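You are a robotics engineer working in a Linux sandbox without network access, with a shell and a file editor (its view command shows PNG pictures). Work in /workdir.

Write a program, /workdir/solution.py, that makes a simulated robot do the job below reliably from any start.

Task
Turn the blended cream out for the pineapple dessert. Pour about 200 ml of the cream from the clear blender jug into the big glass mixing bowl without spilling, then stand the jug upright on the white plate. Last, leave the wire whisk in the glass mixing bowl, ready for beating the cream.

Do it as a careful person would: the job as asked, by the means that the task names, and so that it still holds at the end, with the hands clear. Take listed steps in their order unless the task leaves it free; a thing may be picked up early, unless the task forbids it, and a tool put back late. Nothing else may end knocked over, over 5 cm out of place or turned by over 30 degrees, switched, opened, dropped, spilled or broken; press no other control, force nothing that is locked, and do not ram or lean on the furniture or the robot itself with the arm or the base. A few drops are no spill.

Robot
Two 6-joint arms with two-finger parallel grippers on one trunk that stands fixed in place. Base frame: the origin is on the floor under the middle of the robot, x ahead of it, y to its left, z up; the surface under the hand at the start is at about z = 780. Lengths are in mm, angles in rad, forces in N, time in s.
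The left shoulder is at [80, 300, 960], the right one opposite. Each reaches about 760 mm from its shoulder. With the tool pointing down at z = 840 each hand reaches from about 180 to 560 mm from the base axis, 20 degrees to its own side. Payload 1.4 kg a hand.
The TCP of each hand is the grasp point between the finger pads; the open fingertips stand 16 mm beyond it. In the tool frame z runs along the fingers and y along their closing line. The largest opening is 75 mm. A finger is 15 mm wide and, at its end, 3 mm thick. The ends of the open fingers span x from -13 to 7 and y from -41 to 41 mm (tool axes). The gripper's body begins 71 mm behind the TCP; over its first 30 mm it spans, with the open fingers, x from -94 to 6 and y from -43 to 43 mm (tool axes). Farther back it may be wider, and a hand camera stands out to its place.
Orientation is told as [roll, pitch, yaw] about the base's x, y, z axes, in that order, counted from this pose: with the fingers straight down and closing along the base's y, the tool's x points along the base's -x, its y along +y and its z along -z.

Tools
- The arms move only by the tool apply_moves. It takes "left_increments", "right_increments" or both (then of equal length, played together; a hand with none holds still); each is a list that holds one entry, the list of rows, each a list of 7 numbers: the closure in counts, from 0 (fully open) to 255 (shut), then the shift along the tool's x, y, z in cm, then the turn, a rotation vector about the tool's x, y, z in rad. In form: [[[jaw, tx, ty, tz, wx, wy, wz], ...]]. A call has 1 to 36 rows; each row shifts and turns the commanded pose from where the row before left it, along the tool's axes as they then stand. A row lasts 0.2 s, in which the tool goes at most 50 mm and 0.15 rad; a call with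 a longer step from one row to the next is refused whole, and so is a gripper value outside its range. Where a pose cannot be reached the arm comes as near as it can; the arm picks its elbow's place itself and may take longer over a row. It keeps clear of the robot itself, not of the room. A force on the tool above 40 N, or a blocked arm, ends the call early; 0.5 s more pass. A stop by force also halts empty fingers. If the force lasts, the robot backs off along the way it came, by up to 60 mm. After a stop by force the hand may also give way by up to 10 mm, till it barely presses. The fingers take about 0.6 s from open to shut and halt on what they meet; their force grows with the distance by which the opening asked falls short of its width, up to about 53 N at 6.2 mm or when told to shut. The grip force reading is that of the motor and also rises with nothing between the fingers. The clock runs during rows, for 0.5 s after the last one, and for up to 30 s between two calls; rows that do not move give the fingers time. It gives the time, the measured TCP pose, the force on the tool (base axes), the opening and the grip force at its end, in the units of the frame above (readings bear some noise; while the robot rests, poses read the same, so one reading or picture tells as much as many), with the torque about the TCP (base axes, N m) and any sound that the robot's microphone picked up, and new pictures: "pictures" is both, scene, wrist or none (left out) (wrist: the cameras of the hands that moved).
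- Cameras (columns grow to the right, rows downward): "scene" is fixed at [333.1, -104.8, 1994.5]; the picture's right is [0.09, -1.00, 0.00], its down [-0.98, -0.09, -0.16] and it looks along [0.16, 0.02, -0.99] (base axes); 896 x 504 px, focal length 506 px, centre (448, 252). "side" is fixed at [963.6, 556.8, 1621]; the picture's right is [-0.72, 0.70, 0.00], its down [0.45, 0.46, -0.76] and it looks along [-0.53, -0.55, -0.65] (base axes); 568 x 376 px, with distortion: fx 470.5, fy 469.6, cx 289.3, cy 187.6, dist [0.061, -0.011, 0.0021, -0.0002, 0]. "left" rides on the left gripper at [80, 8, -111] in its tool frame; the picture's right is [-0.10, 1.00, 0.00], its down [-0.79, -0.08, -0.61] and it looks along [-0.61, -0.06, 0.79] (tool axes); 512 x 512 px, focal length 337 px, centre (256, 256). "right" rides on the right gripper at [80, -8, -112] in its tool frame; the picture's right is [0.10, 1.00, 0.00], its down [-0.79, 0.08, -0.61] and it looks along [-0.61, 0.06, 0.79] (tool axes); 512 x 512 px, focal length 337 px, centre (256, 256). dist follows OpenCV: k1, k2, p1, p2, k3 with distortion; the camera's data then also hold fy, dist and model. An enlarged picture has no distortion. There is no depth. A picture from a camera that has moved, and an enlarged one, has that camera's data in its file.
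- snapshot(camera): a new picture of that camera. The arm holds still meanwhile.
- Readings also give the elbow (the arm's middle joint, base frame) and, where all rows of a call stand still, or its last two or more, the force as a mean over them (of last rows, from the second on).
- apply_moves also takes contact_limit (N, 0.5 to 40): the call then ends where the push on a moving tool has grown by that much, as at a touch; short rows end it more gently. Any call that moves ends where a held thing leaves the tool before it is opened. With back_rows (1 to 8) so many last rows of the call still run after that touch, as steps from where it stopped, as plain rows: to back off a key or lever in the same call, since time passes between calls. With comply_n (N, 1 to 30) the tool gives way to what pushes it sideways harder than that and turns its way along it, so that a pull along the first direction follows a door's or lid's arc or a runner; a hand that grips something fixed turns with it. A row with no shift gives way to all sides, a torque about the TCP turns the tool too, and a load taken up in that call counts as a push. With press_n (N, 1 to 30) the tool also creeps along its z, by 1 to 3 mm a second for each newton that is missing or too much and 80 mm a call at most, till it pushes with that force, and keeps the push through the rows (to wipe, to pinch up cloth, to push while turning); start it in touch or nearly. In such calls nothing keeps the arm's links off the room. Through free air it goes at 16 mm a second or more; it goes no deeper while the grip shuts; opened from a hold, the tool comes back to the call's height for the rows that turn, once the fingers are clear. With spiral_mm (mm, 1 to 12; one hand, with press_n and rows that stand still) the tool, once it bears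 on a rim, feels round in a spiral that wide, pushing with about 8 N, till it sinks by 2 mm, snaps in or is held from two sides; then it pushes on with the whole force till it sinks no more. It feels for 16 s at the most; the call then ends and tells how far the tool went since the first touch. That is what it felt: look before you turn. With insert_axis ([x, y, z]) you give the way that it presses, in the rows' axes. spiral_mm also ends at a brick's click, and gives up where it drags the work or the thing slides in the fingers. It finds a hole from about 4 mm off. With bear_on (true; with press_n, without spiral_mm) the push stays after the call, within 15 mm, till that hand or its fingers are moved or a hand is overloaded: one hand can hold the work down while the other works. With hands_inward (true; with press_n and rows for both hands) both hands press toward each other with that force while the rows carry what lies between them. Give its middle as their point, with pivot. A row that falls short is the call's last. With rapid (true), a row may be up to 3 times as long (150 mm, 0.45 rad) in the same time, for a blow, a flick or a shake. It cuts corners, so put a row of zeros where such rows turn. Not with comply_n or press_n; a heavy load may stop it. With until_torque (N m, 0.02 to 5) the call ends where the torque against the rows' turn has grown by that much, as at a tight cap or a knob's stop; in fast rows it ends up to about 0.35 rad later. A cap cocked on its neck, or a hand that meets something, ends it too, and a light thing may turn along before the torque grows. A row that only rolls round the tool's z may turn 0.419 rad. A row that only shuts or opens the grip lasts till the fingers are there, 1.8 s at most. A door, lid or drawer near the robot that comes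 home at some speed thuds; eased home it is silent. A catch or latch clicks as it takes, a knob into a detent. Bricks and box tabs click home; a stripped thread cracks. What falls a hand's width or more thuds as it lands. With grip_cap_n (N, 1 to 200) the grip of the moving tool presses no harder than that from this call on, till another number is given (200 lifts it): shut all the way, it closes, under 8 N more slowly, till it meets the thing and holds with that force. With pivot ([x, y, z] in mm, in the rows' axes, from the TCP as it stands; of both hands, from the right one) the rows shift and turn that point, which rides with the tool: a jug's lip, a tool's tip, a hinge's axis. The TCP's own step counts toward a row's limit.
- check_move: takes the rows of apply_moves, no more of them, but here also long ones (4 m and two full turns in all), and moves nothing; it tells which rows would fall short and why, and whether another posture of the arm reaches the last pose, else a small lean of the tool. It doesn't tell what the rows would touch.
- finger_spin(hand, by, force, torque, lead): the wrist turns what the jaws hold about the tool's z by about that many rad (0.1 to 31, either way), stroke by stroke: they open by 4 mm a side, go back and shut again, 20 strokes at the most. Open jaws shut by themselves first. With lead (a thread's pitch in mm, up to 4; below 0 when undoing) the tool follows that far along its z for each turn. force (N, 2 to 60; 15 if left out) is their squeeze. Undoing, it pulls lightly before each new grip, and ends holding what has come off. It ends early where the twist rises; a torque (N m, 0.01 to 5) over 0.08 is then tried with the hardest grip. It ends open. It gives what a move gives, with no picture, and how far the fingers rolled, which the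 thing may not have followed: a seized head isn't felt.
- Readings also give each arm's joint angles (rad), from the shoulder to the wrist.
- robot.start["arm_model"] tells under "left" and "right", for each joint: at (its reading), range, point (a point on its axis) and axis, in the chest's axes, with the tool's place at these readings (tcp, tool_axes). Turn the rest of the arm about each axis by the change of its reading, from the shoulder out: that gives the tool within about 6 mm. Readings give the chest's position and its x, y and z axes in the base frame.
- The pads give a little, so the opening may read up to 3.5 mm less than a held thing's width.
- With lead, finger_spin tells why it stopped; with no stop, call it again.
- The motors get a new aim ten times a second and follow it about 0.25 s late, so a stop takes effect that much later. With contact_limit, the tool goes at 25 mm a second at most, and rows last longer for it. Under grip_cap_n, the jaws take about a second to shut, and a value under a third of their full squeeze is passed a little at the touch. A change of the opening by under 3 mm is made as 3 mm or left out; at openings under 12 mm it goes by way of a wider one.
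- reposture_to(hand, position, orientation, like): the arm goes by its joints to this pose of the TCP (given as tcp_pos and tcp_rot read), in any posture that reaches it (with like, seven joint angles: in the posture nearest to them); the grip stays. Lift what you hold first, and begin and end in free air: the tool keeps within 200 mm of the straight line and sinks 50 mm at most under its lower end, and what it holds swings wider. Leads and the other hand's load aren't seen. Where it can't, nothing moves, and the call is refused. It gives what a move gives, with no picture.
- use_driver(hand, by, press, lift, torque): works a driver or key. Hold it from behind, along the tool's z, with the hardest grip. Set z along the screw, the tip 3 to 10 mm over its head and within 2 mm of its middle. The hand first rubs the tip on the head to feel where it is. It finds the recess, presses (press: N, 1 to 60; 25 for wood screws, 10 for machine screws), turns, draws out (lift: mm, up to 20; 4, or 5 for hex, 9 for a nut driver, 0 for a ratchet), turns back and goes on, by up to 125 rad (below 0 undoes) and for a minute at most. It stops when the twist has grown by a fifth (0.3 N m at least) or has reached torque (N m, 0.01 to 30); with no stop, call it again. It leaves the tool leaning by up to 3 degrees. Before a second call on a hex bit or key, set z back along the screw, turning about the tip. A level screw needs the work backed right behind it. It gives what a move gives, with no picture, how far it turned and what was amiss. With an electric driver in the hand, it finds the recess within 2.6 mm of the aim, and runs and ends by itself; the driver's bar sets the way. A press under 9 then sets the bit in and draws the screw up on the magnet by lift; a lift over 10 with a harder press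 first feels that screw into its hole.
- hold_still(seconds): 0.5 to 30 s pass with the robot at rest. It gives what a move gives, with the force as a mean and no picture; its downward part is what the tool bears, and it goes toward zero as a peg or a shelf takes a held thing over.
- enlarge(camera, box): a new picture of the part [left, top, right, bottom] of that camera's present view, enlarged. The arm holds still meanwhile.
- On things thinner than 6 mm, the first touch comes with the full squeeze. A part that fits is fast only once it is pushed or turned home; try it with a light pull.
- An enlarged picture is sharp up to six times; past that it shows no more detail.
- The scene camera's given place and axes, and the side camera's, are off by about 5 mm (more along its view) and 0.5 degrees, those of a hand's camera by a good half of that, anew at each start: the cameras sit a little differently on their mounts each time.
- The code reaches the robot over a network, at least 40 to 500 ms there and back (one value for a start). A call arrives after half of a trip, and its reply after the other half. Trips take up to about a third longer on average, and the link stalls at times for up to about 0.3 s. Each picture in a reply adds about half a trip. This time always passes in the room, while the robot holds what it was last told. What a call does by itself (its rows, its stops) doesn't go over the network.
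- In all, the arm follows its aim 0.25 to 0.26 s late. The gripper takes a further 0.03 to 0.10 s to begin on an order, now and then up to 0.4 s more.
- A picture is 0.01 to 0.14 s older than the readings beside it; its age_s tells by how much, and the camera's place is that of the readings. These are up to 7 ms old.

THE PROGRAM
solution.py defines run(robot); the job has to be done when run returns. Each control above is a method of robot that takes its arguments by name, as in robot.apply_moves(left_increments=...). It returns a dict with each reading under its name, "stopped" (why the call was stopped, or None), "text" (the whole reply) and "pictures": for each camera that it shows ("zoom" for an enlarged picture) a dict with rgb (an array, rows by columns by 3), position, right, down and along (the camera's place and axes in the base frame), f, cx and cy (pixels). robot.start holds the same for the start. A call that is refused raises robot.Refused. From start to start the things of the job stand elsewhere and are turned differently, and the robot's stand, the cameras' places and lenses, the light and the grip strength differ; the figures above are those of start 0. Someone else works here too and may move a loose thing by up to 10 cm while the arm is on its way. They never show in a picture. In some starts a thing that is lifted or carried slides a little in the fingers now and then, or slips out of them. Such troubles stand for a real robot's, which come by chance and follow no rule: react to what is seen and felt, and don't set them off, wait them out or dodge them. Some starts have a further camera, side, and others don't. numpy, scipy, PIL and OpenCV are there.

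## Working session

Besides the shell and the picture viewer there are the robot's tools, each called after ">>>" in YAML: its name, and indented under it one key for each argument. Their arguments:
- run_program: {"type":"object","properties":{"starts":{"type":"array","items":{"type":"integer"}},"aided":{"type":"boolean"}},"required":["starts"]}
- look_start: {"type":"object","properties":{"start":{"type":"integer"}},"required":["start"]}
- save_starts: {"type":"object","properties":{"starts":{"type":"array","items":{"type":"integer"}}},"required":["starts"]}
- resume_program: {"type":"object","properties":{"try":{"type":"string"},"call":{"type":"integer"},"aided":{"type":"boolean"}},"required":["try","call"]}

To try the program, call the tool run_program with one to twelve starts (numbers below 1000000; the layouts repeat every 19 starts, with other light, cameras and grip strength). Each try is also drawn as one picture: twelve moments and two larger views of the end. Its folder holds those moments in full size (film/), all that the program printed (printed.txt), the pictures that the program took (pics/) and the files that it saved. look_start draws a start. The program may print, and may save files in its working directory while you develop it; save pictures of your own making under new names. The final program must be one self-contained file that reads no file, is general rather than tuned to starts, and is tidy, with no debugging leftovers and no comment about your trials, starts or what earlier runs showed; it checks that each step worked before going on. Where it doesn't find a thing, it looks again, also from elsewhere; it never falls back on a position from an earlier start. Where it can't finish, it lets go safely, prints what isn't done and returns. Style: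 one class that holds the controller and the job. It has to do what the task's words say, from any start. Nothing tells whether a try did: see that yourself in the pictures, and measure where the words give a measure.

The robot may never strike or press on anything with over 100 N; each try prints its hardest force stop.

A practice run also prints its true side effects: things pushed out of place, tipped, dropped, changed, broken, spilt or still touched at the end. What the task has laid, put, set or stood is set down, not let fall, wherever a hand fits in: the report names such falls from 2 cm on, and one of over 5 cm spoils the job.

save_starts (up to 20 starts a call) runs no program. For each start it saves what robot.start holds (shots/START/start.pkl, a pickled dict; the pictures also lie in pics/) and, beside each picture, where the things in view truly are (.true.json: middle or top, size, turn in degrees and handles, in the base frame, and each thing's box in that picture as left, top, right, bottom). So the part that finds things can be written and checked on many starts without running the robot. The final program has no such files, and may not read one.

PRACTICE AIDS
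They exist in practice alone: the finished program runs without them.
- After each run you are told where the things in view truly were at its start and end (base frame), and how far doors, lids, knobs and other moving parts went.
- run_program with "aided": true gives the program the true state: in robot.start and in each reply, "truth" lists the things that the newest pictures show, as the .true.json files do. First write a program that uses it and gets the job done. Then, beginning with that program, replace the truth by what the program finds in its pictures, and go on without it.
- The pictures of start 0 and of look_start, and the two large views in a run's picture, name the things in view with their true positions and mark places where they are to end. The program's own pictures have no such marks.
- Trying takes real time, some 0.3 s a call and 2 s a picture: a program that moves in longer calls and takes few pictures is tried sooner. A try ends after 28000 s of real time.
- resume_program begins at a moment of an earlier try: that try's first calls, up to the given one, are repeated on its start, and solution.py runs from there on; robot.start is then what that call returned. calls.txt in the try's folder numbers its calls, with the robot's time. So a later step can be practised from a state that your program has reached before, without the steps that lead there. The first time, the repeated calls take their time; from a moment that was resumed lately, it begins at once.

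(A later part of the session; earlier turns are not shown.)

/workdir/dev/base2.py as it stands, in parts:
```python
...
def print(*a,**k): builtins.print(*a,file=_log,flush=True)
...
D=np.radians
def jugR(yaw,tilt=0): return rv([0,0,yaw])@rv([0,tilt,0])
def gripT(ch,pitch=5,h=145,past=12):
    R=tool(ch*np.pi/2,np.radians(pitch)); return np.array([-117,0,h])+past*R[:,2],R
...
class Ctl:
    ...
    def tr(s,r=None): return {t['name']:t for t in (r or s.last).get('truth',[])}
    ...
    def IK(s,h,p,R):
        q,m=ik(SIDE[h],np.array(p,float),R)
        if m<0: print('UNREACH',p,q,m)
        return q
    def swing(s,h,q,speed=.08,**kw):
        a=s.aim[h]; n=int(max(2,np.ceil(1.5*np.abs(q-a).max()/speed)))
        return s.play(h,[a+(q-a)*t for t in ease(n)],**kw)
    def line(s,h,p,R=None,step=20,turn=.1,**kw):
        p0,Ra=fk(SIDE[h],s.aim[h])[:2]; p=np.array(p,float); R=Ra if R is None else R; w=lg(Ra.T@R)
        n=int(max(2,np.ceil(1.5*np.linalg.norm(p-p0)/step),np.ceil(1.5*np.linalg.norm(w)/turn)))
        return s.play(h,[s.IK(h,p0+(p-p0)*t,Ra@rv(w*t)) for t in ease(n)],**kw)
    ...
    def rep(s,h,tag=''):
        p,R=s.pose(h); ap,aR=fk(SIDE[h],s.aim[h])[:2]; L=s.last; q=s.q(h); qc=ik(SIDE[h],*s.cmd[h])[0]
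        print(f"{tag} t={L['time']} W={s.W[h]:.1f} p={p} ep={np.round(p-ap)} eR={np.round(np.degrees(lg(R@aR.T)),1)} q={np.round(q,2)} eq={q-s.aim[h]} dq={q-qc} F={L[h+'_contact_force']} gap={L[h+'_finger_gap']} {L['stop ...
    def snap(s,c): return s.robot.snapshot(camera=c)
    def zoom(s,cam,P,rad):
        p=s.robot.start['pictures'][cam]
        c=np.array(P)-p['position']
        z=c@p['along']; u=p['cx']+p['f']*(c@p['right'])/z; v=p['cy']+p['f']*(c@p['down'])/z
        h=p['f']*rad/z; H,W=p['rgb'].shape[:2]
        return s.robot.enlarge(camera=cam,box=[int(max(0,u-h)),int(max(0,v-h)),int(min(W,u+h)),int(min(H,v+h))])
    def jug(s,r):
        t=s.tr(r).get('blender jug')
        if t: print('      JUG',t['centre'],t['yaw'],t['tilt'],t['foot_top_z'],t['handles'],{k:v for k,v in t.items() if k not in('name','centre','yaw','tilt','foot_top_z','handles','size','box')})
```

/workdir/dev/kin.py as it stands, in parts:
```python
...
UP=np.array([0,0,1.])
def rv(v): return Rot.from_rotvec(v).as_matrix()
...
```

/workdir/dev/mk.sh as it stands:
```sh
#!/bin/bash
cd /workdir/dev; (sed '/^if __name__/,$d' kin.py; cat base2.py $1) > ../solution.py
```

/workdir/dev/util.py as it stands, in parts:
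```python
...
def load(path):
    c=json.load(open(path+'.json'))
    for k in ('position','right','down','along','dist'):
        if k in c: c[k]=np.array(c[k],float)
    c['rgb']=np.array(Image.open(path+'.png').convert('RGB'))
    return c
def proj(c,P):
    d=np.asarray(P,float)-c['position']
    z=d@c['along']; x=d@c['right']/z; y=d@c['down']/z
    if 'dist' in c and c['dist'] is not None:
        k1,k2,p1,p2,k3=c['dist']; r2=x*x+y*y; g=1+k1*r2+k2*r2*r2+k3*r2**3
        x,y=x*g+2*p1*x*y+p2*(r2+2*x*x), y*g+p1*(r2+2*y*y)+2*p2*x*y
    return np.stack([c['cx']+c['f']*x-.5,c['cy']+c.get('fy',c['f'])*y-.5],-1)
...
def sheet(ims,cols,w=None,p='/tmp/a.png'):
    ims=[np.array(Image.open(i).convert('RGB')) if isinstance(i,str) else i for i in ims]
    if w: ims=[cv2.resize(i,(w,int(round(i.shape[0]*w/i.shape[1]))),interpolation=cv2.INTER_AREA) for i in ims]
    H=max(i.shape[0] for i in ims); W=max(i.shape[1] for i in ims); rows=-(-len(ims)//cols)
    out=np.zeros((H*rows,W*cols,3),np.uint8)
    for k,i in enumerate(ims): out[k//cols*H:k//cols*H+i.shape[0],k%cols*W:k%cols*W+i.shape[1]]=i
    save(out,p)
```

View /workdir/runs/018_start5/film.png

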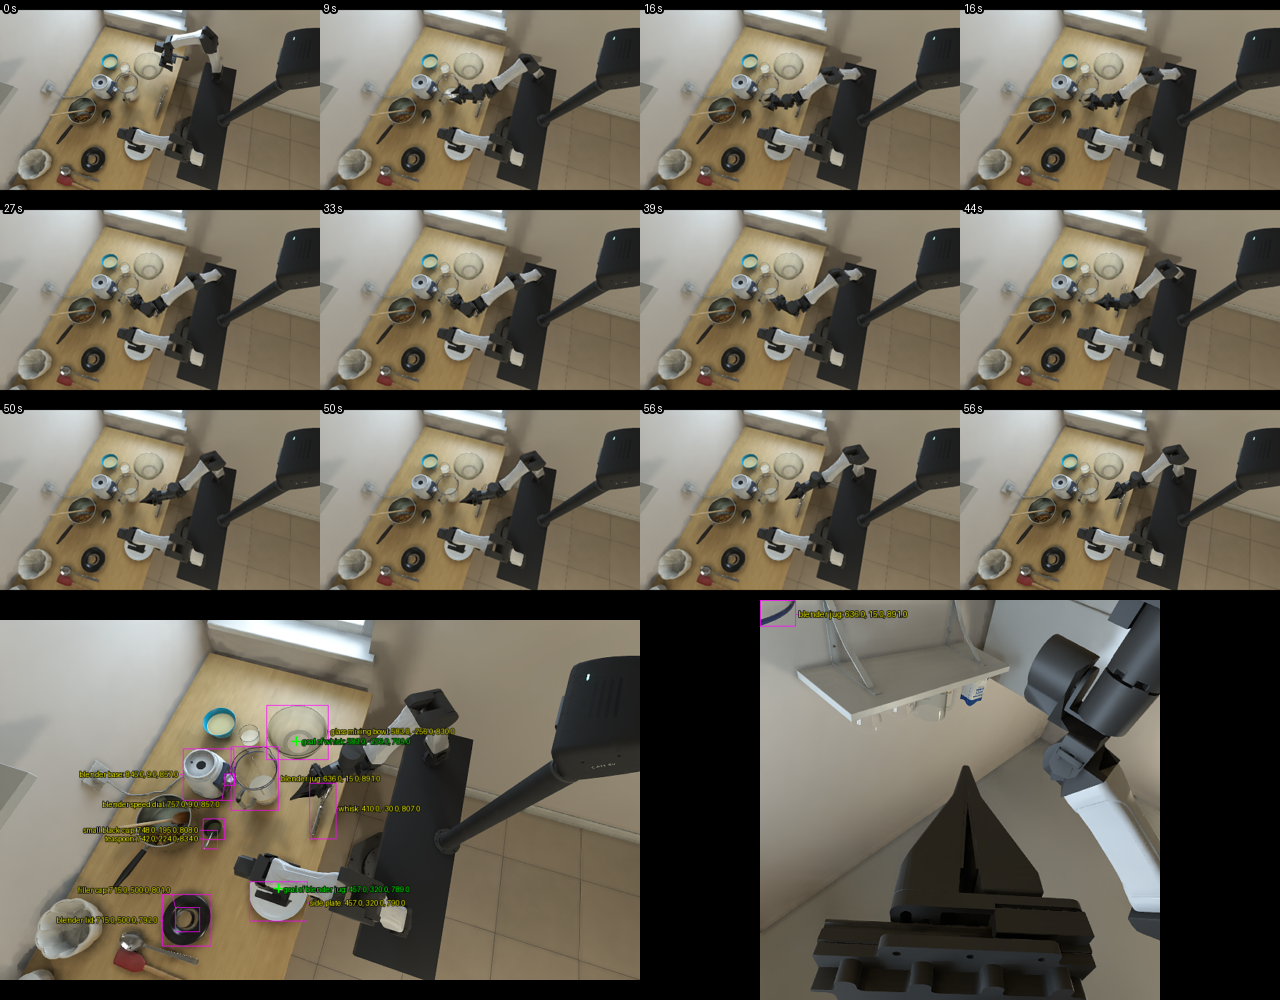

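```bash
cd /workdir/dev; cat > ov.py <<'E'
from util import *
from kin import rv
def jugcurves():
    a=np.linspace(0,2*np.pi,120)
    C=[np.c_[75*np.cos(a),75*np.sin(a),221+0*a],np.c_[72*np.cos(a),72*np.sin(a),202+0*a],np.c_[48*np.cos(a),48*np.sin(a),0*a]]
    C.append(np.array([[-72,0,204],[-105,0,200],[-114,0,188],[-114,0,110],[-98,0,72],[-56,0,66.]]))
    C.append(np.array([[75,0,221],[88,0,221.]]))
    return C
def draw(c,o,R,C=None,col=(255,0,0),im=None,s=1):
    im=cv2.resize(c['rgb'],None,fx=s,fy=s,interpolation=cv2.INTER_CUBIC) if im is None else im
    for P in C or jugcurves():
        P=o+P@R.T
        if ((P-c['position'])@c['along']).min()<5: continue
        uv=(proj(c,P)+.5)*s-.5
        cv2.polylines(im,[np.round(uv*16).astype(np.int32)],False,col,1,cv2.LINE_AA,4)
    return im
def jugpose(c,yaw):
    y=np.radians(yaw); return np.array([c[0]+12*np.cos(y),c[1]+12*np.sin(y),780]),rv([0,0,y])
E
python -c "
from ov import *
o,R=jugpose((638,4),-79)
ims=[draw(load(f),o,R) for f in ('../runs/015_start5/pics/005_right','../runs/018_start5/pics/005_right','../runs/018_start5/pics/008_right')]
ims.append(draw(load('../runs/018_start5/pics/008_right'),*jugpose((634,14),-96)))
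o,R=jugpose((650,50),-90)
ims.append(draw(load('../runs/008_start16/pics/007_left'),o,R))
ims.append(draw(load('../runs/008_start16/pics/011_zoom'),o,R)[:,190:702])
sheet(ims,3)
"
```

```text
(no output)
```

View /tmp/a.png

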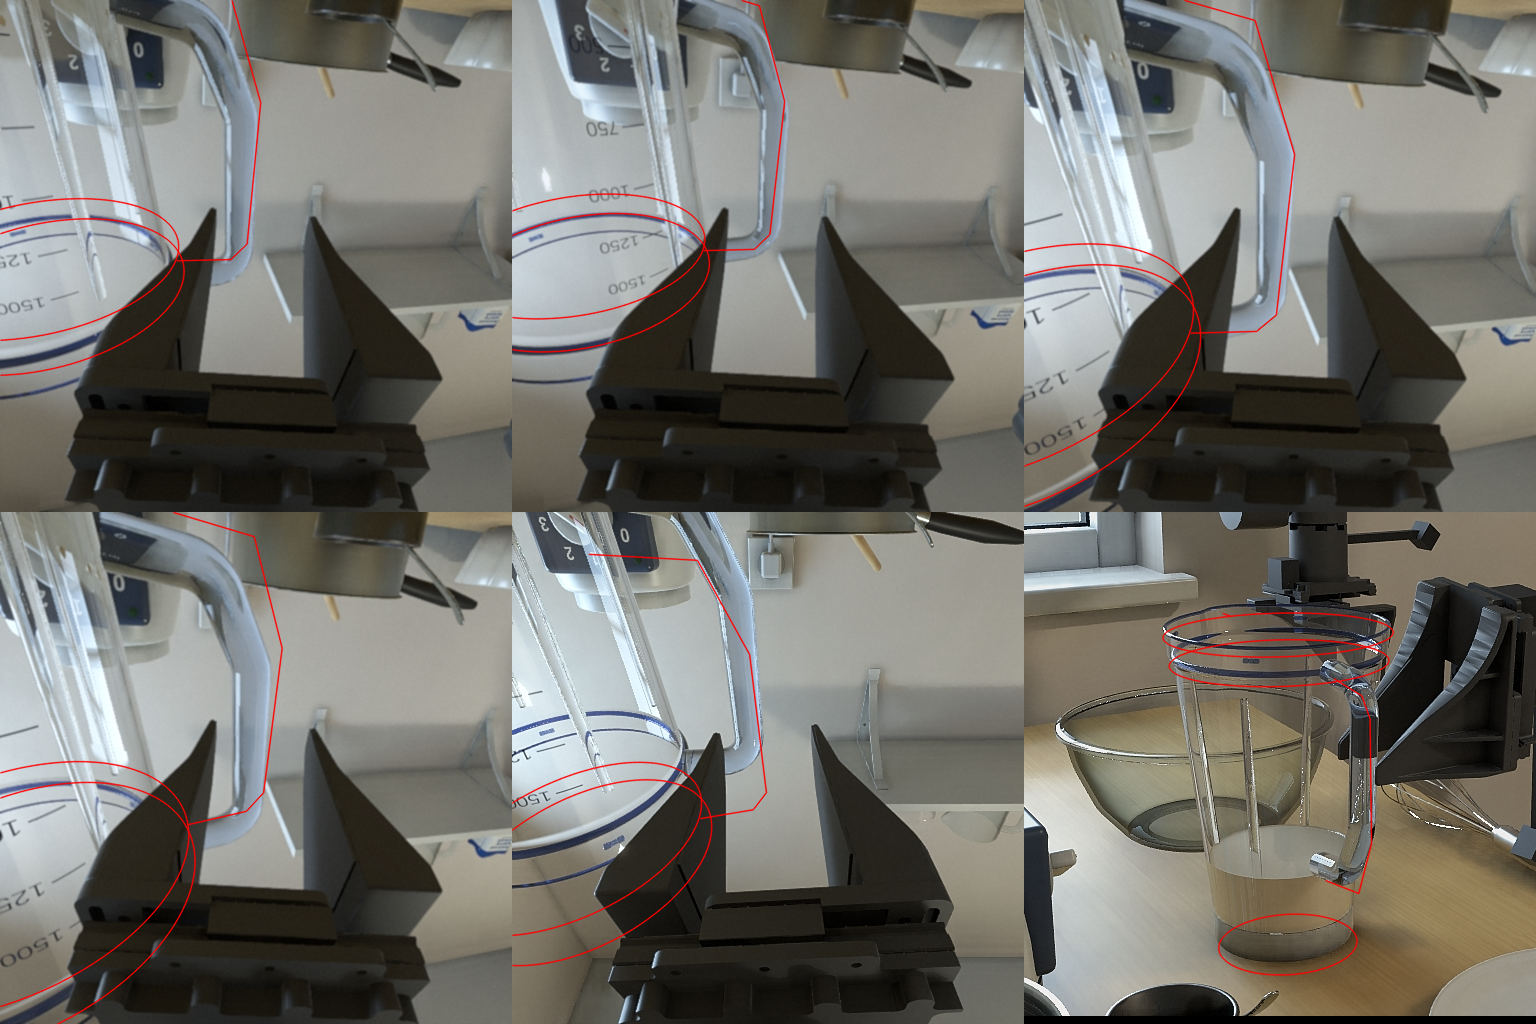

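```bash
cd /workdir/dev; cat > e14.py <<'E'
def run(robot):
    c=Ctl(robot); T=c.tr(); j=T['blender jug']; h='right'
    y=D(j['yaw']); e=np.array([np.cos(y),np.sin(y),0]); ax=np.array([*j['centre'][:2],780])+12*e
    G=gripT(1,h=140); Rj=jugR(y); R=Rj@G[1]; t=R[:,2]; g=ax+Rj@G[0]-14*t+Rj@[7,0,0]
    c.line(h,[380,-300,980],jaw=120,step=40)
    c.swing(h,c.IK(h,g-70*t+120*UP,R)); c.rep(h,'above')
    c.line(h,g-70*t); c.rep(h,'pre')
    for d in (50,40,30,20,10,0):
        c.line(h,g-d*t,step=10); c.rep(h,d); c.jug(c.snap(h)); c.zoom('scene',g,130)
E
./mk.sh e14.py
```

```text
(no output)
```

>>> run_program:
  starts: [5]
  aided: true

```text
start 5: the program ran to its end; ended at 28 s after 21 calls; force stops 0; side effects: jug is still touched; picture: runs/019_start5/film.png
truly, at the start (base frame, mm): blender jug middle [638.0, 4.0, 891.0], turned -79.0 degrees; glass mixing bowl middle [583.0, -256.0, 830.0], turned 177.0 degrees; side plate middle [457.0, 320.0, 790.0], turned -130.0 degrees; whisk middle [410.0, -30.0, 807.0], turned -90.0 degrees; teaspoon middle [742.0, 224.0, 834.0], turned -75.0 degrees; small black cup middle [748.0, 195.0, 808.0], turned -90.0 degrees; filler cap middle [715.0, 500.0, 801.0], turned -70.0 degrees; drinking glass middle [758.0, -190.0, 826.0], turned -90.0 degrees; blender lid middle [715.0, 500.0, 792.0], turned -70.0 degrees
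truly, at the end (base frame, mm): blender jug middle [634.0, 12.0, 891.0], turned -93.0 degrees; glass mixing bowl middle [583.0, -256.0, 830.0], turned 177.0 degrees; side plate middle [457.0, 320.0, 790.0], turned -130.0 degrees; whisk middle [410.0, -30.0, 807.0], turned -90.0 degrees; blender speed dial middle [757.0, 9.0, 857.0], turned to 0.0 degrees (shut 0.0, open 135.0); teaspoon middle [742.0, 224.0, 834.0], turned -75.0 degrees; small black cup middle [748.0, 195.0, 808.0], turned -90.0 degrees; pulse button middle [763.0, 4.0, 818.0], slid to -0.0 (shut 0.0, open 3.0); blender base middle [845.0, 9.0, 857.0], turned -90.0 degrees; pineapple piece middle [860.0, 243.0, 815.0], turned 48.0 degrees; pineapple piece middle [849.0, 263.0, 814.0], turned 79.0 degrees; pineapple piece middle [858.0, 251.0, 806.0], turned 66.0 degrees; pineapple piece middle [882.0, 215.0, 799.0], turned 39.0 degrees; pineapple piece middle [876.0, 242.0, 806.0], turned -31.0 degrees; pineapple piece middle [867.0, 268.0, 814.0], turned 66.0 degrees; pineapple piece middle [880.0, 249.0, 814.0], turned -24.0 degrees
truly, parts that move: blender speed dial turns from 0 (shut) to 135 (open) degrees: 0 at the start, 0 to 0 on the way, 0 at the end; pulse button slides from 0 (shut) to 3 (open) mm: -0 at the start, -0 to -0 on the way, -0 at the end
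```

```bash
cd /workdir/dev; d=$(ls -d ../runs/* | tail -1); cat $d/log.txt | cut -c1-130; python -c "
from util import *
import glob
L=sorted(glob.glob('$d/pics/*right.png'))[1:]; Z=sorted(glob.glob('$d/pics/*zoom.png'))
z=[np.array(Image.open(f).convert('RGB')) for f in Z]; w=z[0].shape[1]
z=[i[:,w//2-256:w//2+256] for i in z]
sheet([np.array(Image.open(f).convert('RGB')) for f in L[1:5]]+z[1:5],4,w=448)"
```

```text
above t=9.3 W=0.0 p=[ 550.3   84.4 1052.8] ep=[ 1. -2.  7.] eR=[ 0.2 -0.3 -0.1] q=[ 0.82  0.59  1.47 -0.39 -0.63  0.06] eq=[-0.004
pre t=12.2 W=0.0 p=[550.5  86.9 934.4] ep=[2. 0. 8.] eR=[ 0.3 -0.4 -0.1] q=[ 0.82  0.79  1.64 -0.77 -0.63  0.06] eq=[-0.001 -0.011
50 t=14.0 W=0.0 p=[566.1  91.5 930.4] ep=[-2.  1.  6.] eR=[ 0.5 -0.5 -0.2] q=[ 0.81  0.85  1.56 -0.74 -0.61  0.06] eq=[ 0.006 -0.0
      JUG [634.0, 12.0, 891.0] -93.0 0 [780.0, 1001.0] [[638.0, 103.0, 935.0]] {}
40 t=16.6 W=0.0 p=[576.6  93.  929. ] ep=[-2.  1.  5.] eR=[ 0.6 -0.5 -0.1] q=[ 0.79  0.88  1.51 -0.72 -0.6   0.06] eq=[ 0.004 -0.0
      JUG [634.0, 12.0, 891.0] -93.0 0 [780.0, 1001.0] [[638.0, 103.0, 935.0]] {}
30 t=19.2 W=0.0 p=[586.4  94.2 928.4] ep=[-2.  0.  6.] eR=[ 0.6 -0.5 -0.1] q=[ 0.78  0.9   1.46 -0.7  -0.59  0.06] eq=[ 0.003 -0.0
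      JUG [634.0, 12.0, 891.0] -93.0 0 [780.0, 1001.0] [[638.0, 103.0, 935.0]] {}
20 t=21.8 W=0.0 p=[596.1  96.6 928.6] ep=[-2.  1.  7.] eR=[ 0.7 -0.5 -0.3] q=[ 0.77  0.93  1.4  -0.67 -0.58  0.06] eq=[ 0.004 -0.0
      JUG [634.0, 12.0, 891.0] -93.0 0 [780.0, 1001.0] [[638.0, 103.0, 935.0]] {}
10 t=24.4 W=0.0 p=[606.   99.1 926.5] ep=[-2.  1.  5.] eR=[ 0.7 -0.5 -0.1] q=[ 0.76  0.97  1.33 -0.64 -0.57  0.06] eq=[ 0.004 -0.0
      JUG [634.0, 12.0, 891.0] -93.0 0 [780.0, 1001.0] [[638.0, 103.0, 935.0]] {}
0 t=27.0 W=0.0 p=[614.8 100.8 927.2] ep=[-3.  1.  7.] eR=[ 0.8 -0.5 -0.3] q=[ 0.75  1.    1.28 -0.61 -0.56  0.06] eq=[ 0.005 -0.01
      JUG [634.0, 12.0, 891.0] -93.0 0 [780.0, 1001.0] [[638.0, 103.0, 935.0]] {}
```

View /tmp/a.png

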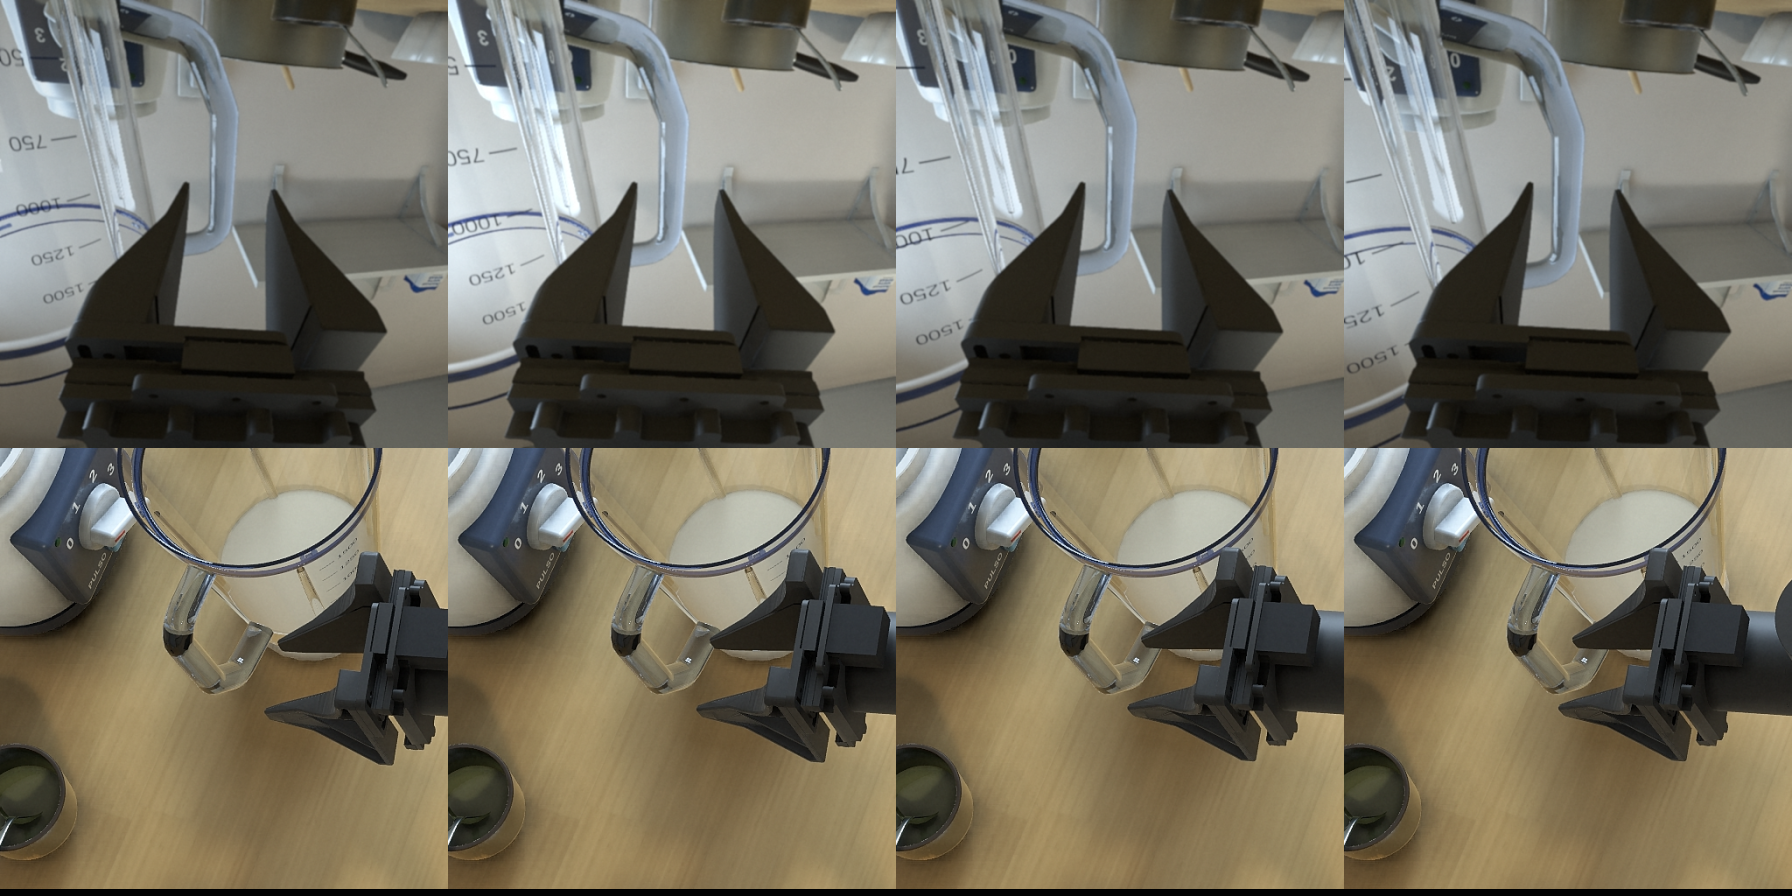

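```bash
cd /workdir/dev; python - <<'E'
s=open('e13.py').read()
s=s.replace("g=ax+Rj@G[0]-14*t+Rj@[7,0,0]","g=ax+Rj@G[0]")
s=s.replace("c.line(h,[380,-300,980],jaw=120,step=40)\n    c.swing(h,c.IK(h,g-70*t+120*UP,R))","c.line(h,[380,-300,960],jaw=120,step=40); c.swing(h,np.array([0,-.5,1.8,.3,0,0]),speed=.12)\n    c.swing(h,c.IK(h,g-70*t+230*UP,R),speed=.12)")
open('e13.py','w').write(s)
E
./mk.sh e13.py; python -c "
from util import *
for i in range(39):
    c=load(f'../shots/{i}/pics/000_scene'); s=load(f'../shots/{i}/pics/000_side')
    print(i,c['position'],c['along'],c['f'],c['rgb'].shape[:2],'dist' in c,'|',s['position'],s['f'],s['rgb'].shape[:2])
"
```

```text
0 [ 333.1 -104.8 1994.5] [ 0.164   0.0154 -0.9863] 506.4 (504, 896) False | [ 963.6  556.8 1621. ] 470.5 (376, 568)
1 [ 651.5  824.7 1154.2] [-0.2687 -0.9286 -0.2558] 604.9 (504, 896) False | [ 431.3 -254.2 1940.9] 360.6 (376, 568)
2 [1055.4  631.2 1182.2] [-0.6228 -0.7421 -0.2479] 652.4 (504, 896) False | [ 608.3  118.8 1872.6] 451.6 (376, 568)
3 [ 860.5  841.5 1255.1] [-0.4319 -0.8367 -0.3368] 607.4 (504, 896) False | [ 777.7   75.5 2269.8] 498.2 (376, 568)
4 [ 336.9 -378.4 1944.1] [ 0.1428  0.2991 -0.9435] 575.1 (504, 896) False | [ 835.1 -232.2 2276.4] 498.2 (376, 568)
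5 [ 292.6  362.3 1897.1] [ 0.1024 -0.3369 -0.936 ] 431.9 (504, 896) False | [ 708.3 -197.  1897. ] 383.7 (376, 568)
6 [ 874.2  770.8 1165.9] [-0.5076 -0.8277 -0.2394] 659.0 (504, 896) False | [ 248.6 -158.5 1955.6] 498.2 (376, 568)
7 [ 241.5 1147.2 1473.3] [ 0.2396 -0.8804 -0.4091] 692.4 (504, 896) False | [ 191.4  -40.3 1880.8] 495.4 (376, 568)
8 [ 937.7  853.8 1229.9] [-0.5018 -0.8108 -0.3014] 637.8 (504, 896) False | [ 652.6  364.4 1863.8] 371.9 (376, 568)
9 [ 695.3  875.7 1278.1] [-0.2721 -0.8836 -0.381 ] 551.7 (504, 896) False | [ 485.2 -264.9 1941.6] 332.5 (376, 568)
10 [ -52.4 1209.1 1390.1] [ 0.3273 -0.8753 -0.356 ] 692.4 (504, 896) False | [ 395.   305.4 1907.7] 350.0 (376, 568)
11 [ 767.1  911.9 1256.6] [-0.3285 -0.8772 -0.35  ] 584.0 (504, 896) False | [ 666.1  136.6 2252.2] 498.2 (376, 568)
12 [ 570.9  901.6 1198.7] [-0.0974 -0.9466 -0.3074] 574.0 (504, 896) False | [ 587.5 -375.3 1905. ] 309.2 (376, 568)
13 [ 256.9   53.  1874.9] [ 0.1849 -0.0835 -0.9792] 516.7 (504, 896) False | [ 950.4  342.8 1639.7] 498.2 (376, 568)
14 [ 869.9  804.7 1357.1] [-0.3867 -0.8084 -0.4438] 579.9 (504, 896) False | [ 291.9 -399.2 2165.2] 498.2 (376, 568)
15 [  43.3  875.4 1273.6] [ 0.3518 -0.8233 -0.4454] 674.9 (504, 896) False | [ 638.5  297.8 1937.5] 380.7 (376, 568)
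16 [1006.2  740.6 1153.9] [-0.5476 -0.8061 -0.2241] 646.5 (504, 896) False | [ 125.9 -110.2 1843.8] 498.2 (376, 568)
17 [ 106.6   -2.  1941. ] [ 0.3471 -0.0127 -0.9377] 692.4 (504, 896) False | [ 785.9 -222.  1941. ] 329.2 (376, 568)
18 [ 789.4  881.4 1284.5] [-0.3833 -0.8461 -0.3704] 589.7 (504, 896) False | [ 287.7  433.6 2226.1] 453.7 (376, 568)
19 [ 784.7  887.2 1212.7] [-0.3927 -0.8724 -0.2911] 630.4 (504, 896) False | [ 439.  -415.2 1920.8] 330.9 (376, 568)
20 [ 801.9  740.6 1309.9] [-0.4285 -0.8104 -0.3996] 570.8 (504, 896) False | [ 325.   -18.7 1942. ] 468.8 (376, 568)
21 [ 782.2  733.  1339.8] [-0.2816 -0.8479 -0.4493] 541.0 (504, 896) False | [ 245.1  171.5 1826.6] 373.8 (376, 568)
22 [-177.8 1060.1 1418.1] [ 0.4775 -0.8011 -0.3607] 692.4 (504, 896) False | [ 692.   245.9 1902.1] 393.6 (376, 568)
23 [ 874.9  730.  1340.3] [-0.4859 -0.7711 -0.4114] 594.6 (504, 896) False | [ 150.  -357.8 1909.9] 466.6 (376, 568)
24 [ 321.5  -21.4 1955.5] [ 0.115  -0.0222 -0.9931] 645.4 (504, 896) False | [ 602.   522.4 2213.6] 494.5 (376, 568)
25 [ 826.   745.2 1339. ] [-0.4553 -0.7856 -0.4189] 579.1 (504, 896) False | [ 620.4 -324.4 1924.3] 282.6 (376, 568)
26 [ 860.8  803.3 1194.2] [-0.3389 -0.8943 -0.2921] 589.1 (504, 896) False | [ 476.2 -299.5 1879.2] 383.1 (376, 568)
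27 [ 970.4  838.4 1216.3] [-0.5407 -0.7927 -0.2816] 654.8 (504, 896) False | [ 466.8  179.8 1916.2] 365.6 (376, 568)
28 [ 550.6  916.5 1185.1] [-0.1192 -0.947  -0.2984] 572.0 (504, 896) False | [ 425.5 -113.6 1964.4] 439.0 (376, 568)
29 [-103.  1180.5 1406.7] [ 0.3662 -0.8547 -0.3679] 692.4 (504, 896) False | [ 517.7  451.6 1854.2] 351.8 (376, 568)
30 [ 761.7  900.2 1297.9] [-0.322  -0.861  -0.3937] 569.8 (504, 896) False | [ 276.8  369.3 1839.4] 318.3 (376, 568)
31 [ 826.5  789.5 1365.8] [-0.3652 -0.8084 -0.4617] 539.3 (504, 896) False | [ 331.  -336.1 1910.4] 433.7 (376, 568)
32 [ 193.9 -167.2 1851.3] [ 0.2617  0.1698 -0.9501] 677.2 (504, 896) False | [ 556.1  355.4 2182.6] 498.2 (376, 568)
33 [ 980.9  793.  1239.6] [-0.5044 -0.8062 -0.3092] 640.5 (504, 896) False | [ 341.   158.9 1887.4] 407.2 (376, 568)
34 [ 845.8  860.3 1271.8] [-0.4625 -0.8166 -0.3452] 614.3 (504, 896) False | [ 521.1  281.7 2324.4] 475.8 (376, 568)
35 [  43.1  790.2 1268.8] [ 0.5003 -0.7926 -0.3487] 604.3 (504, 896) False | [   4.7  -97.7 2176.8] 498.2 (376, 568)
36 [1043.  757. 1170.] [-0.5967 -0.7716 -0.2203] 692.4 (504, 896) False | [ 271.  -222.7 1973.7] 498.2 (376, 568)
37 [ 817.1  884.9 1233.6] [-0.4132 -0.8544 -0.315 ] 614.3 (504, 896) False | [ 572.8  277.2 2268.8] 498.2 (376, 568)
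38 [ 920.2  821.3 1216.3] [-0.5202 -0.8076 -0.2779] 667.5 (504, 896) False | [ 358.4  330.9 1936.5] 302.6 (376, 568)
```

>>> run_program:
  starts: [5]
  aided: true

```text
start 5: the program ran to its end; ended at 59 s after 33 calls; force stops 0; side effects: none; picture: runs/020_start5/film.png
truly, at the start (base frame, mm): blender jug middle [638.0, 4.0, 891.0], turned -79.0 degrees; glass mixing bowl middle [583.0, -256.0, 830.0], turned 177.0 degrees; side plate middle [457.0, 320.0, 790.0], turned -130.0 degrees; whisk middle [410.0, -30.0, 807.0], turned -90.0 degrees; teaspoon middle [742.0, 224.0, 834.0], turned -75.0 degrees; small black cup middle [748.0, 195.0, 808.0], turned -90.0 degrees; filler cap middle [715.0, 500.0, 801.0], turned -70.0 degrees; drinking glass middle [758.0, -190.0, 826.0], turned -90.0 degrees; blender lid middle [715.0, 500.0, 792.0], turned -70.0 degrees
truly, at the end (base frame, mm): blender jug middle [642.0, 11.0, 891.0], turned -100.0 degrees; glass mixing bowl middle [583.0, -256.0, 830.0], turned 177.0 degrees; side plate middle [457.0, 320.0, 790.0], turned -130.0 degrees; whisk middle [410.0, -30.0, 807.0], turned -90.0 degrees; blender speed dial middle [757.0, 9.0, 857.0], turned to 0.0 degrees (shut 0.0, open 135.0); teaspoon middle [742.0, 224.0, 834.0], turned -75.0 degrees; small black cup middle [748.0, 195.0, 808.0], turned -90.0 degrees; pulse button middle [763.0, 4.0, 818.0], slid to -0.0 (shut 0.0, open 3.0); filler cap middle [715.0, 500.0, 801.0], turned -70.0 degrees; blender lid middle [715.0, 500.0, 792.0], turned -70.0 degrees; blender base middle [845.0, 9.0, 857.0], turned -90.0 degrees
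truly, parts that move: blender speed dial turns from 0 (shut) to 135 (open) degrees: 0 at the start, 0 to 0 on the way, 0 at the end; pulse button slides from 0 (shut) to 3 (open) mm: -0 at the start, -0 to -0 on the way, -0 at the end
```

```bash
cd /workdir; cat $(ls -d runs/* | tail -1)/log.txt | cut -c1-330
```

```text
above t=10.2 W=0.0 p=[ 559.8   92.5 1158.3] ep=[-1. -4.  3.] eR=[-0.1 -0.1 -0.2] q=[ 0.82  0.64  0.96  0.08 -0.63  0.06] eq=[-0.001 -0.014  0.01   0.003 -0.003 -0.002] dq=[-0.001 -0.014  0.01   0.003 -0.003 -0.002] F=[0.0, 0.4, 0.4] gap=40.0 
pre t=14.8 W=0.0 p=[563.   96.2 934.5] ep=[2. 0. 9.] eR=[ 0.3 -0.4 -0.3] q=[ 0.82  0.84  1.55 -0.72 -0.63  0.06] eq=[-0.001 -0.012 -0.012  0.013 -0.005 -0.002] dq=[-0.001 -0.012 -0.012  0.013 -0.005 -0.002] F=[2.2, 2.7, 1.5] gap=40.0 
at t=18.6 W=0.0 p=[626.4 111.5 929.8] ep=[-3.  2. 11.] eR=[ 1.1 -0.9 -0.3] q=[ 0.75  1.06  1.15 -0.56 -0.56  0.06] eq=[ 0.008 -0.02   0.015 -0.016 -0.013  0.005] dq=[ 0.008 -0.02   0.015 -0.016 -0.013  0.005] F=[-7.1, -4.5, 2.3] gap=40.0 
grip t=22.1 W=0.0 p=[628.  109.9 927.1] ep=[-2.  1.  8.] eR=[ 0.8 -0.6 -0.1] q=[ 0.75  1.06  1.15 -0.55 -0.55  0.06] eq=[ 0.003 -0.017  0.014 -0.012 -0.004  0.004] dq=[ 0.003 -0.017  0.014 -0.012 -0.004  0.004] F=[-5.0, -4.2, 1.6] gap=0.0 
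      JUG [642.0, 11.0, 891.0] -100.0 0 [780.0, 1001.0] [[657.0, 101.0, 935.0]] {}
lifted t=29.9 W=8.0 p=[ 590.4   88.4 1014.1] ep=[ 0. -9. 52.] eR=[-0.2 -2.4 -1.5] q=[ 0.87  1.13  0.68 -0.14 -1.24  0.12] eq=[-0.004 -0.06  -0.029 -0.025 -0.026 -0.095] dq=[-0.004 -0.008 -0.002 -0.008  0.004 -0.008] F=[-5.9, -7.1, -0.3] gap=0.0 
      JUG [642.0, 11.0, 891.0] -100.0 0 [780.0, 1001.0] [[657.0, 101.0, 935.0]] {}
[540, -10, 840, -110, 0] t=33.4 W=8.0 p=[ 589.7   87.9 1028.3] ep=[-0. -9. 41.] eR=[-0.9 -2.  -1.4] q=[ 0.87  1.14  0.61 -0.06 -1.24  0.12] eq=[-0.004 -0.045 -0.021 -0.035 -0.027 -0.096] dq=[-0.004  0.006  0.006 -0.018  0.004 -0.009] F=[-0.7, -2.6, -0.6] gap=0.0 
      JUG [642.0, 11.0, 891.0] -100.0 0 [780.0, 1001.0] [[657.0, 101.0, 935.0]] {}
[540, -10, 815, -110, 0] t=36.1 W=8.0 p=[ 590.    88.8 1013.5] ep=[-0. -8. 51.] eR=[-0.4 -2.2 -1.5] q=[ 0.87  1.14  0.67 -0.13 -1.25  0.12] eq=[-0.004 -0.055 -0.04  -0.01  -0.028 -0.091] dq=[-0.004 -0.004 -0.013  0.007  0.003 -0.004] F=[-1.3, -1.9, 1.4] gap=0.0 
      JUG [642.0, 11.0, 891.0] -100.0 0 [780.0, 1001.0] [[657.0, 101.0, 935.0]] {}
[540, -10, 840, -110, 0] t=38.9 W=8.0 p=[ 589.2   87.7 1021.4] ep=[ -1. -10.  34.] eR=[-1.4 -1.4 -1.4] q=[ 0.87  1.14  0.63 -0.06 -1.24  0.12] eq=[-0.004 -0.045 -0.003 -0.037 -0.027 -0.092] dq=[-0.004  0.007  0.025 -0.02   0.004 -0.005] F=[-2.0, -3.1, -2.0] gap=0.0 
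      JUG [642.0, 11.0, 891.0] -100.0 0 [780.0, 1001.0] [[657.0, 101.0, 935.0]] {}
[540, -10, 820, -100, 0] t=41.9 W=8.0 p=[ 574.7   97.5 1009.2] ep=[ 4. -7. 42.] eR=[-0.3 -3.  -1.7] q=[ 0.88  0.96  1.06 -0.4  -1.09  0.06] eq=[-0.005 -0.036 -0.038 -0.031 -0.028 -0.086] dq=[-0.005  0.016 -0.008  0.01  -0.006  0.002] F=[8.6, 10.8, 0.1] gap=0.0 
      JUG [642.0, 11.0, 891.0] -100.0 0 [780.0, 1001.0] [[657.0, 101.0, 935.0]] {}
[540, -10, 820, -90, 0] t=44.8 W=8.0 p=[ 555.8  104.1 1014.2] ep=[ 5. -4. 47.] eR=[ 0.8 -4.6 -1.4] q=[ 0.89  0.81  1.34 -0.59 -0.92  0.02] eq=[-0.003 -0.037 -0.035 -0.056 -0.025 -0.085] dq=[-0.003  0.014 -0.004  0.011 -0.008  0.002] F=[4.4, 6.0, -1.2] gap=0.0 
      JUG [642.0, 11.0, 891.0] -100.0 0 [780.0, 1001.0] [[657.0, 101.0, 935.0]] {}
[540, -10, 820, -80, 0] t=47.5 W=8.0 p=[ 537.1  109.1 1021.7] ep=[ 7.  1. 55.] eR=[ 2.2 -6.6 -1.1] q=[ 0.89  0.7   1.55 -0.75 -0.73 -0.01] eq=[ 0.001 -0.031 -0.046 -0.083 -0.022 -0.087] dq=[ 0.001  0.02  -0.012  0.011 -0.008  0.   ] F=[3.7, 4.5, -0.7] gap=0.0 
      JUG [642.0, 11.0, 891.0] -100.0 0 [780.0, 1001.0] [[657.0, 101.0, 935.0]] {}
[540, -10, 820, -70, 0] t=50.3 W=8.0 p=[ 517.3  107.3 1032.1] ep=[ 8.  3. 65.] eR=[ 3.8 -8.8 -0.9] q=[ 0.87  0.6   1.74 -0.87 -0.53 -0.03] eq=[ 0.003 -0.038 -0.042 -0.112 -0.019 -0.086] dq=[ 0.003  0.013 -0.006  0.009 -0.007  0.002] F=[5.3, 6.6, -1.7] gap=0.0 
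      JUG [642.0, 11.0, 891.0] -100.0 0 [780.0, 1001.0] [[657.0, 101.0, 935.0]] {}
[540, -10, 820, -60, 0] t=53.1 W=8.0 p=[ 500.1  103.2 1040.3] ep=[10.  6. 73.] eR=[  5.2 -11.   -0.9] q=[ 0.83  0.51  1.89 -0.97 -0.32 -0.05] eq=[ 0.005 -0.033 -0.051 -0.139 -0.019 -0.086] dq=[ 0.005  0.019 -0.013  0.01  -0.009  0.002] F=[2.5, 3.8, -0.8] gap=0.0 
      JUG [642.0, 11.0, 891.0] -100.0 0 [780.0, 1001.0] [[657.0, 101.0, 935.0]] {}
[540, -10, 820, -50, 0] t=55.9 W=8.0 p=[ 483.6   93.3 1047.7] ep=[11.  6. 81.] eR=[  6.4 -13.1  -0.8] q=[ 0.78  0.44  2.01 -1.05 -0.09 -0.06] eq=[ 0.004 -0.035 -0.05  -0.163 -0.014 -0.082] dq=[ 0.004  0.017 -0.009  0.011 -0.007  0.005] F=[-0.6, 0.6, -0.3] gap=0.0 
      JUG [642.0, 11.0, 891.0] -100.0 0 [780.0, 1001.0] [[657.0, 101.0, 935.0]] {}
[540, -10, 820, -40, 0] t=58.6 W=8.0 p=[ 469.4   79.5 1053.9] ep=[13.  6. 87.] eR=[  7.  -15.7  -0.6] q=[ 0.71  0.38  2.1  -1.11  0.16 -0.09] eq=[ 0.002 -0.04  -0.049 -0.185 -0.008 -0.087] dq=[ 0.002  0.014 -0.007  0.009 -0.003  0.001] F=[5.1, 4.1, -1.5] gap=0.0 
      JUG [642.0, 11.0, 891.0] -100.0 0 [780.0, 1001.0] [[657.0, 101.0, 935.0]] {}
```

```bash
cd /workdir/dev; python -c "
from ov import *
import glob
o,R=jugpose((638,4),-79)
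fs=sorted(glob.glob('../runs/020_start5/pics/*right.png'))[1:4]
ims=[draw(load(f[:-4]),o,R) for f in fs]
for f in sorted(glob.glob('../runs/020_start5/film/*.png'))[:3]:
    i=np.array(Image.open(f).convert('RGB')); print(i.shape,f); H,W=i.shape[:2]
    ims.append(cv2.resize(i[int(H*.1):int(H*.7),int(W*.3):int(W*.3)+int(H*.6)],(512,512),interpolation=cv2.INTER_CUBIC))
sheet(ims,3)
"
```

```text
(400, 640, 3) ../runs/020_start5/film/00_0s.png
(400, 640, 3) ../runs/020_start5/film/01_6s.png
(400, 640, 3) ../runs/020_start5/film/02_15s.png
```

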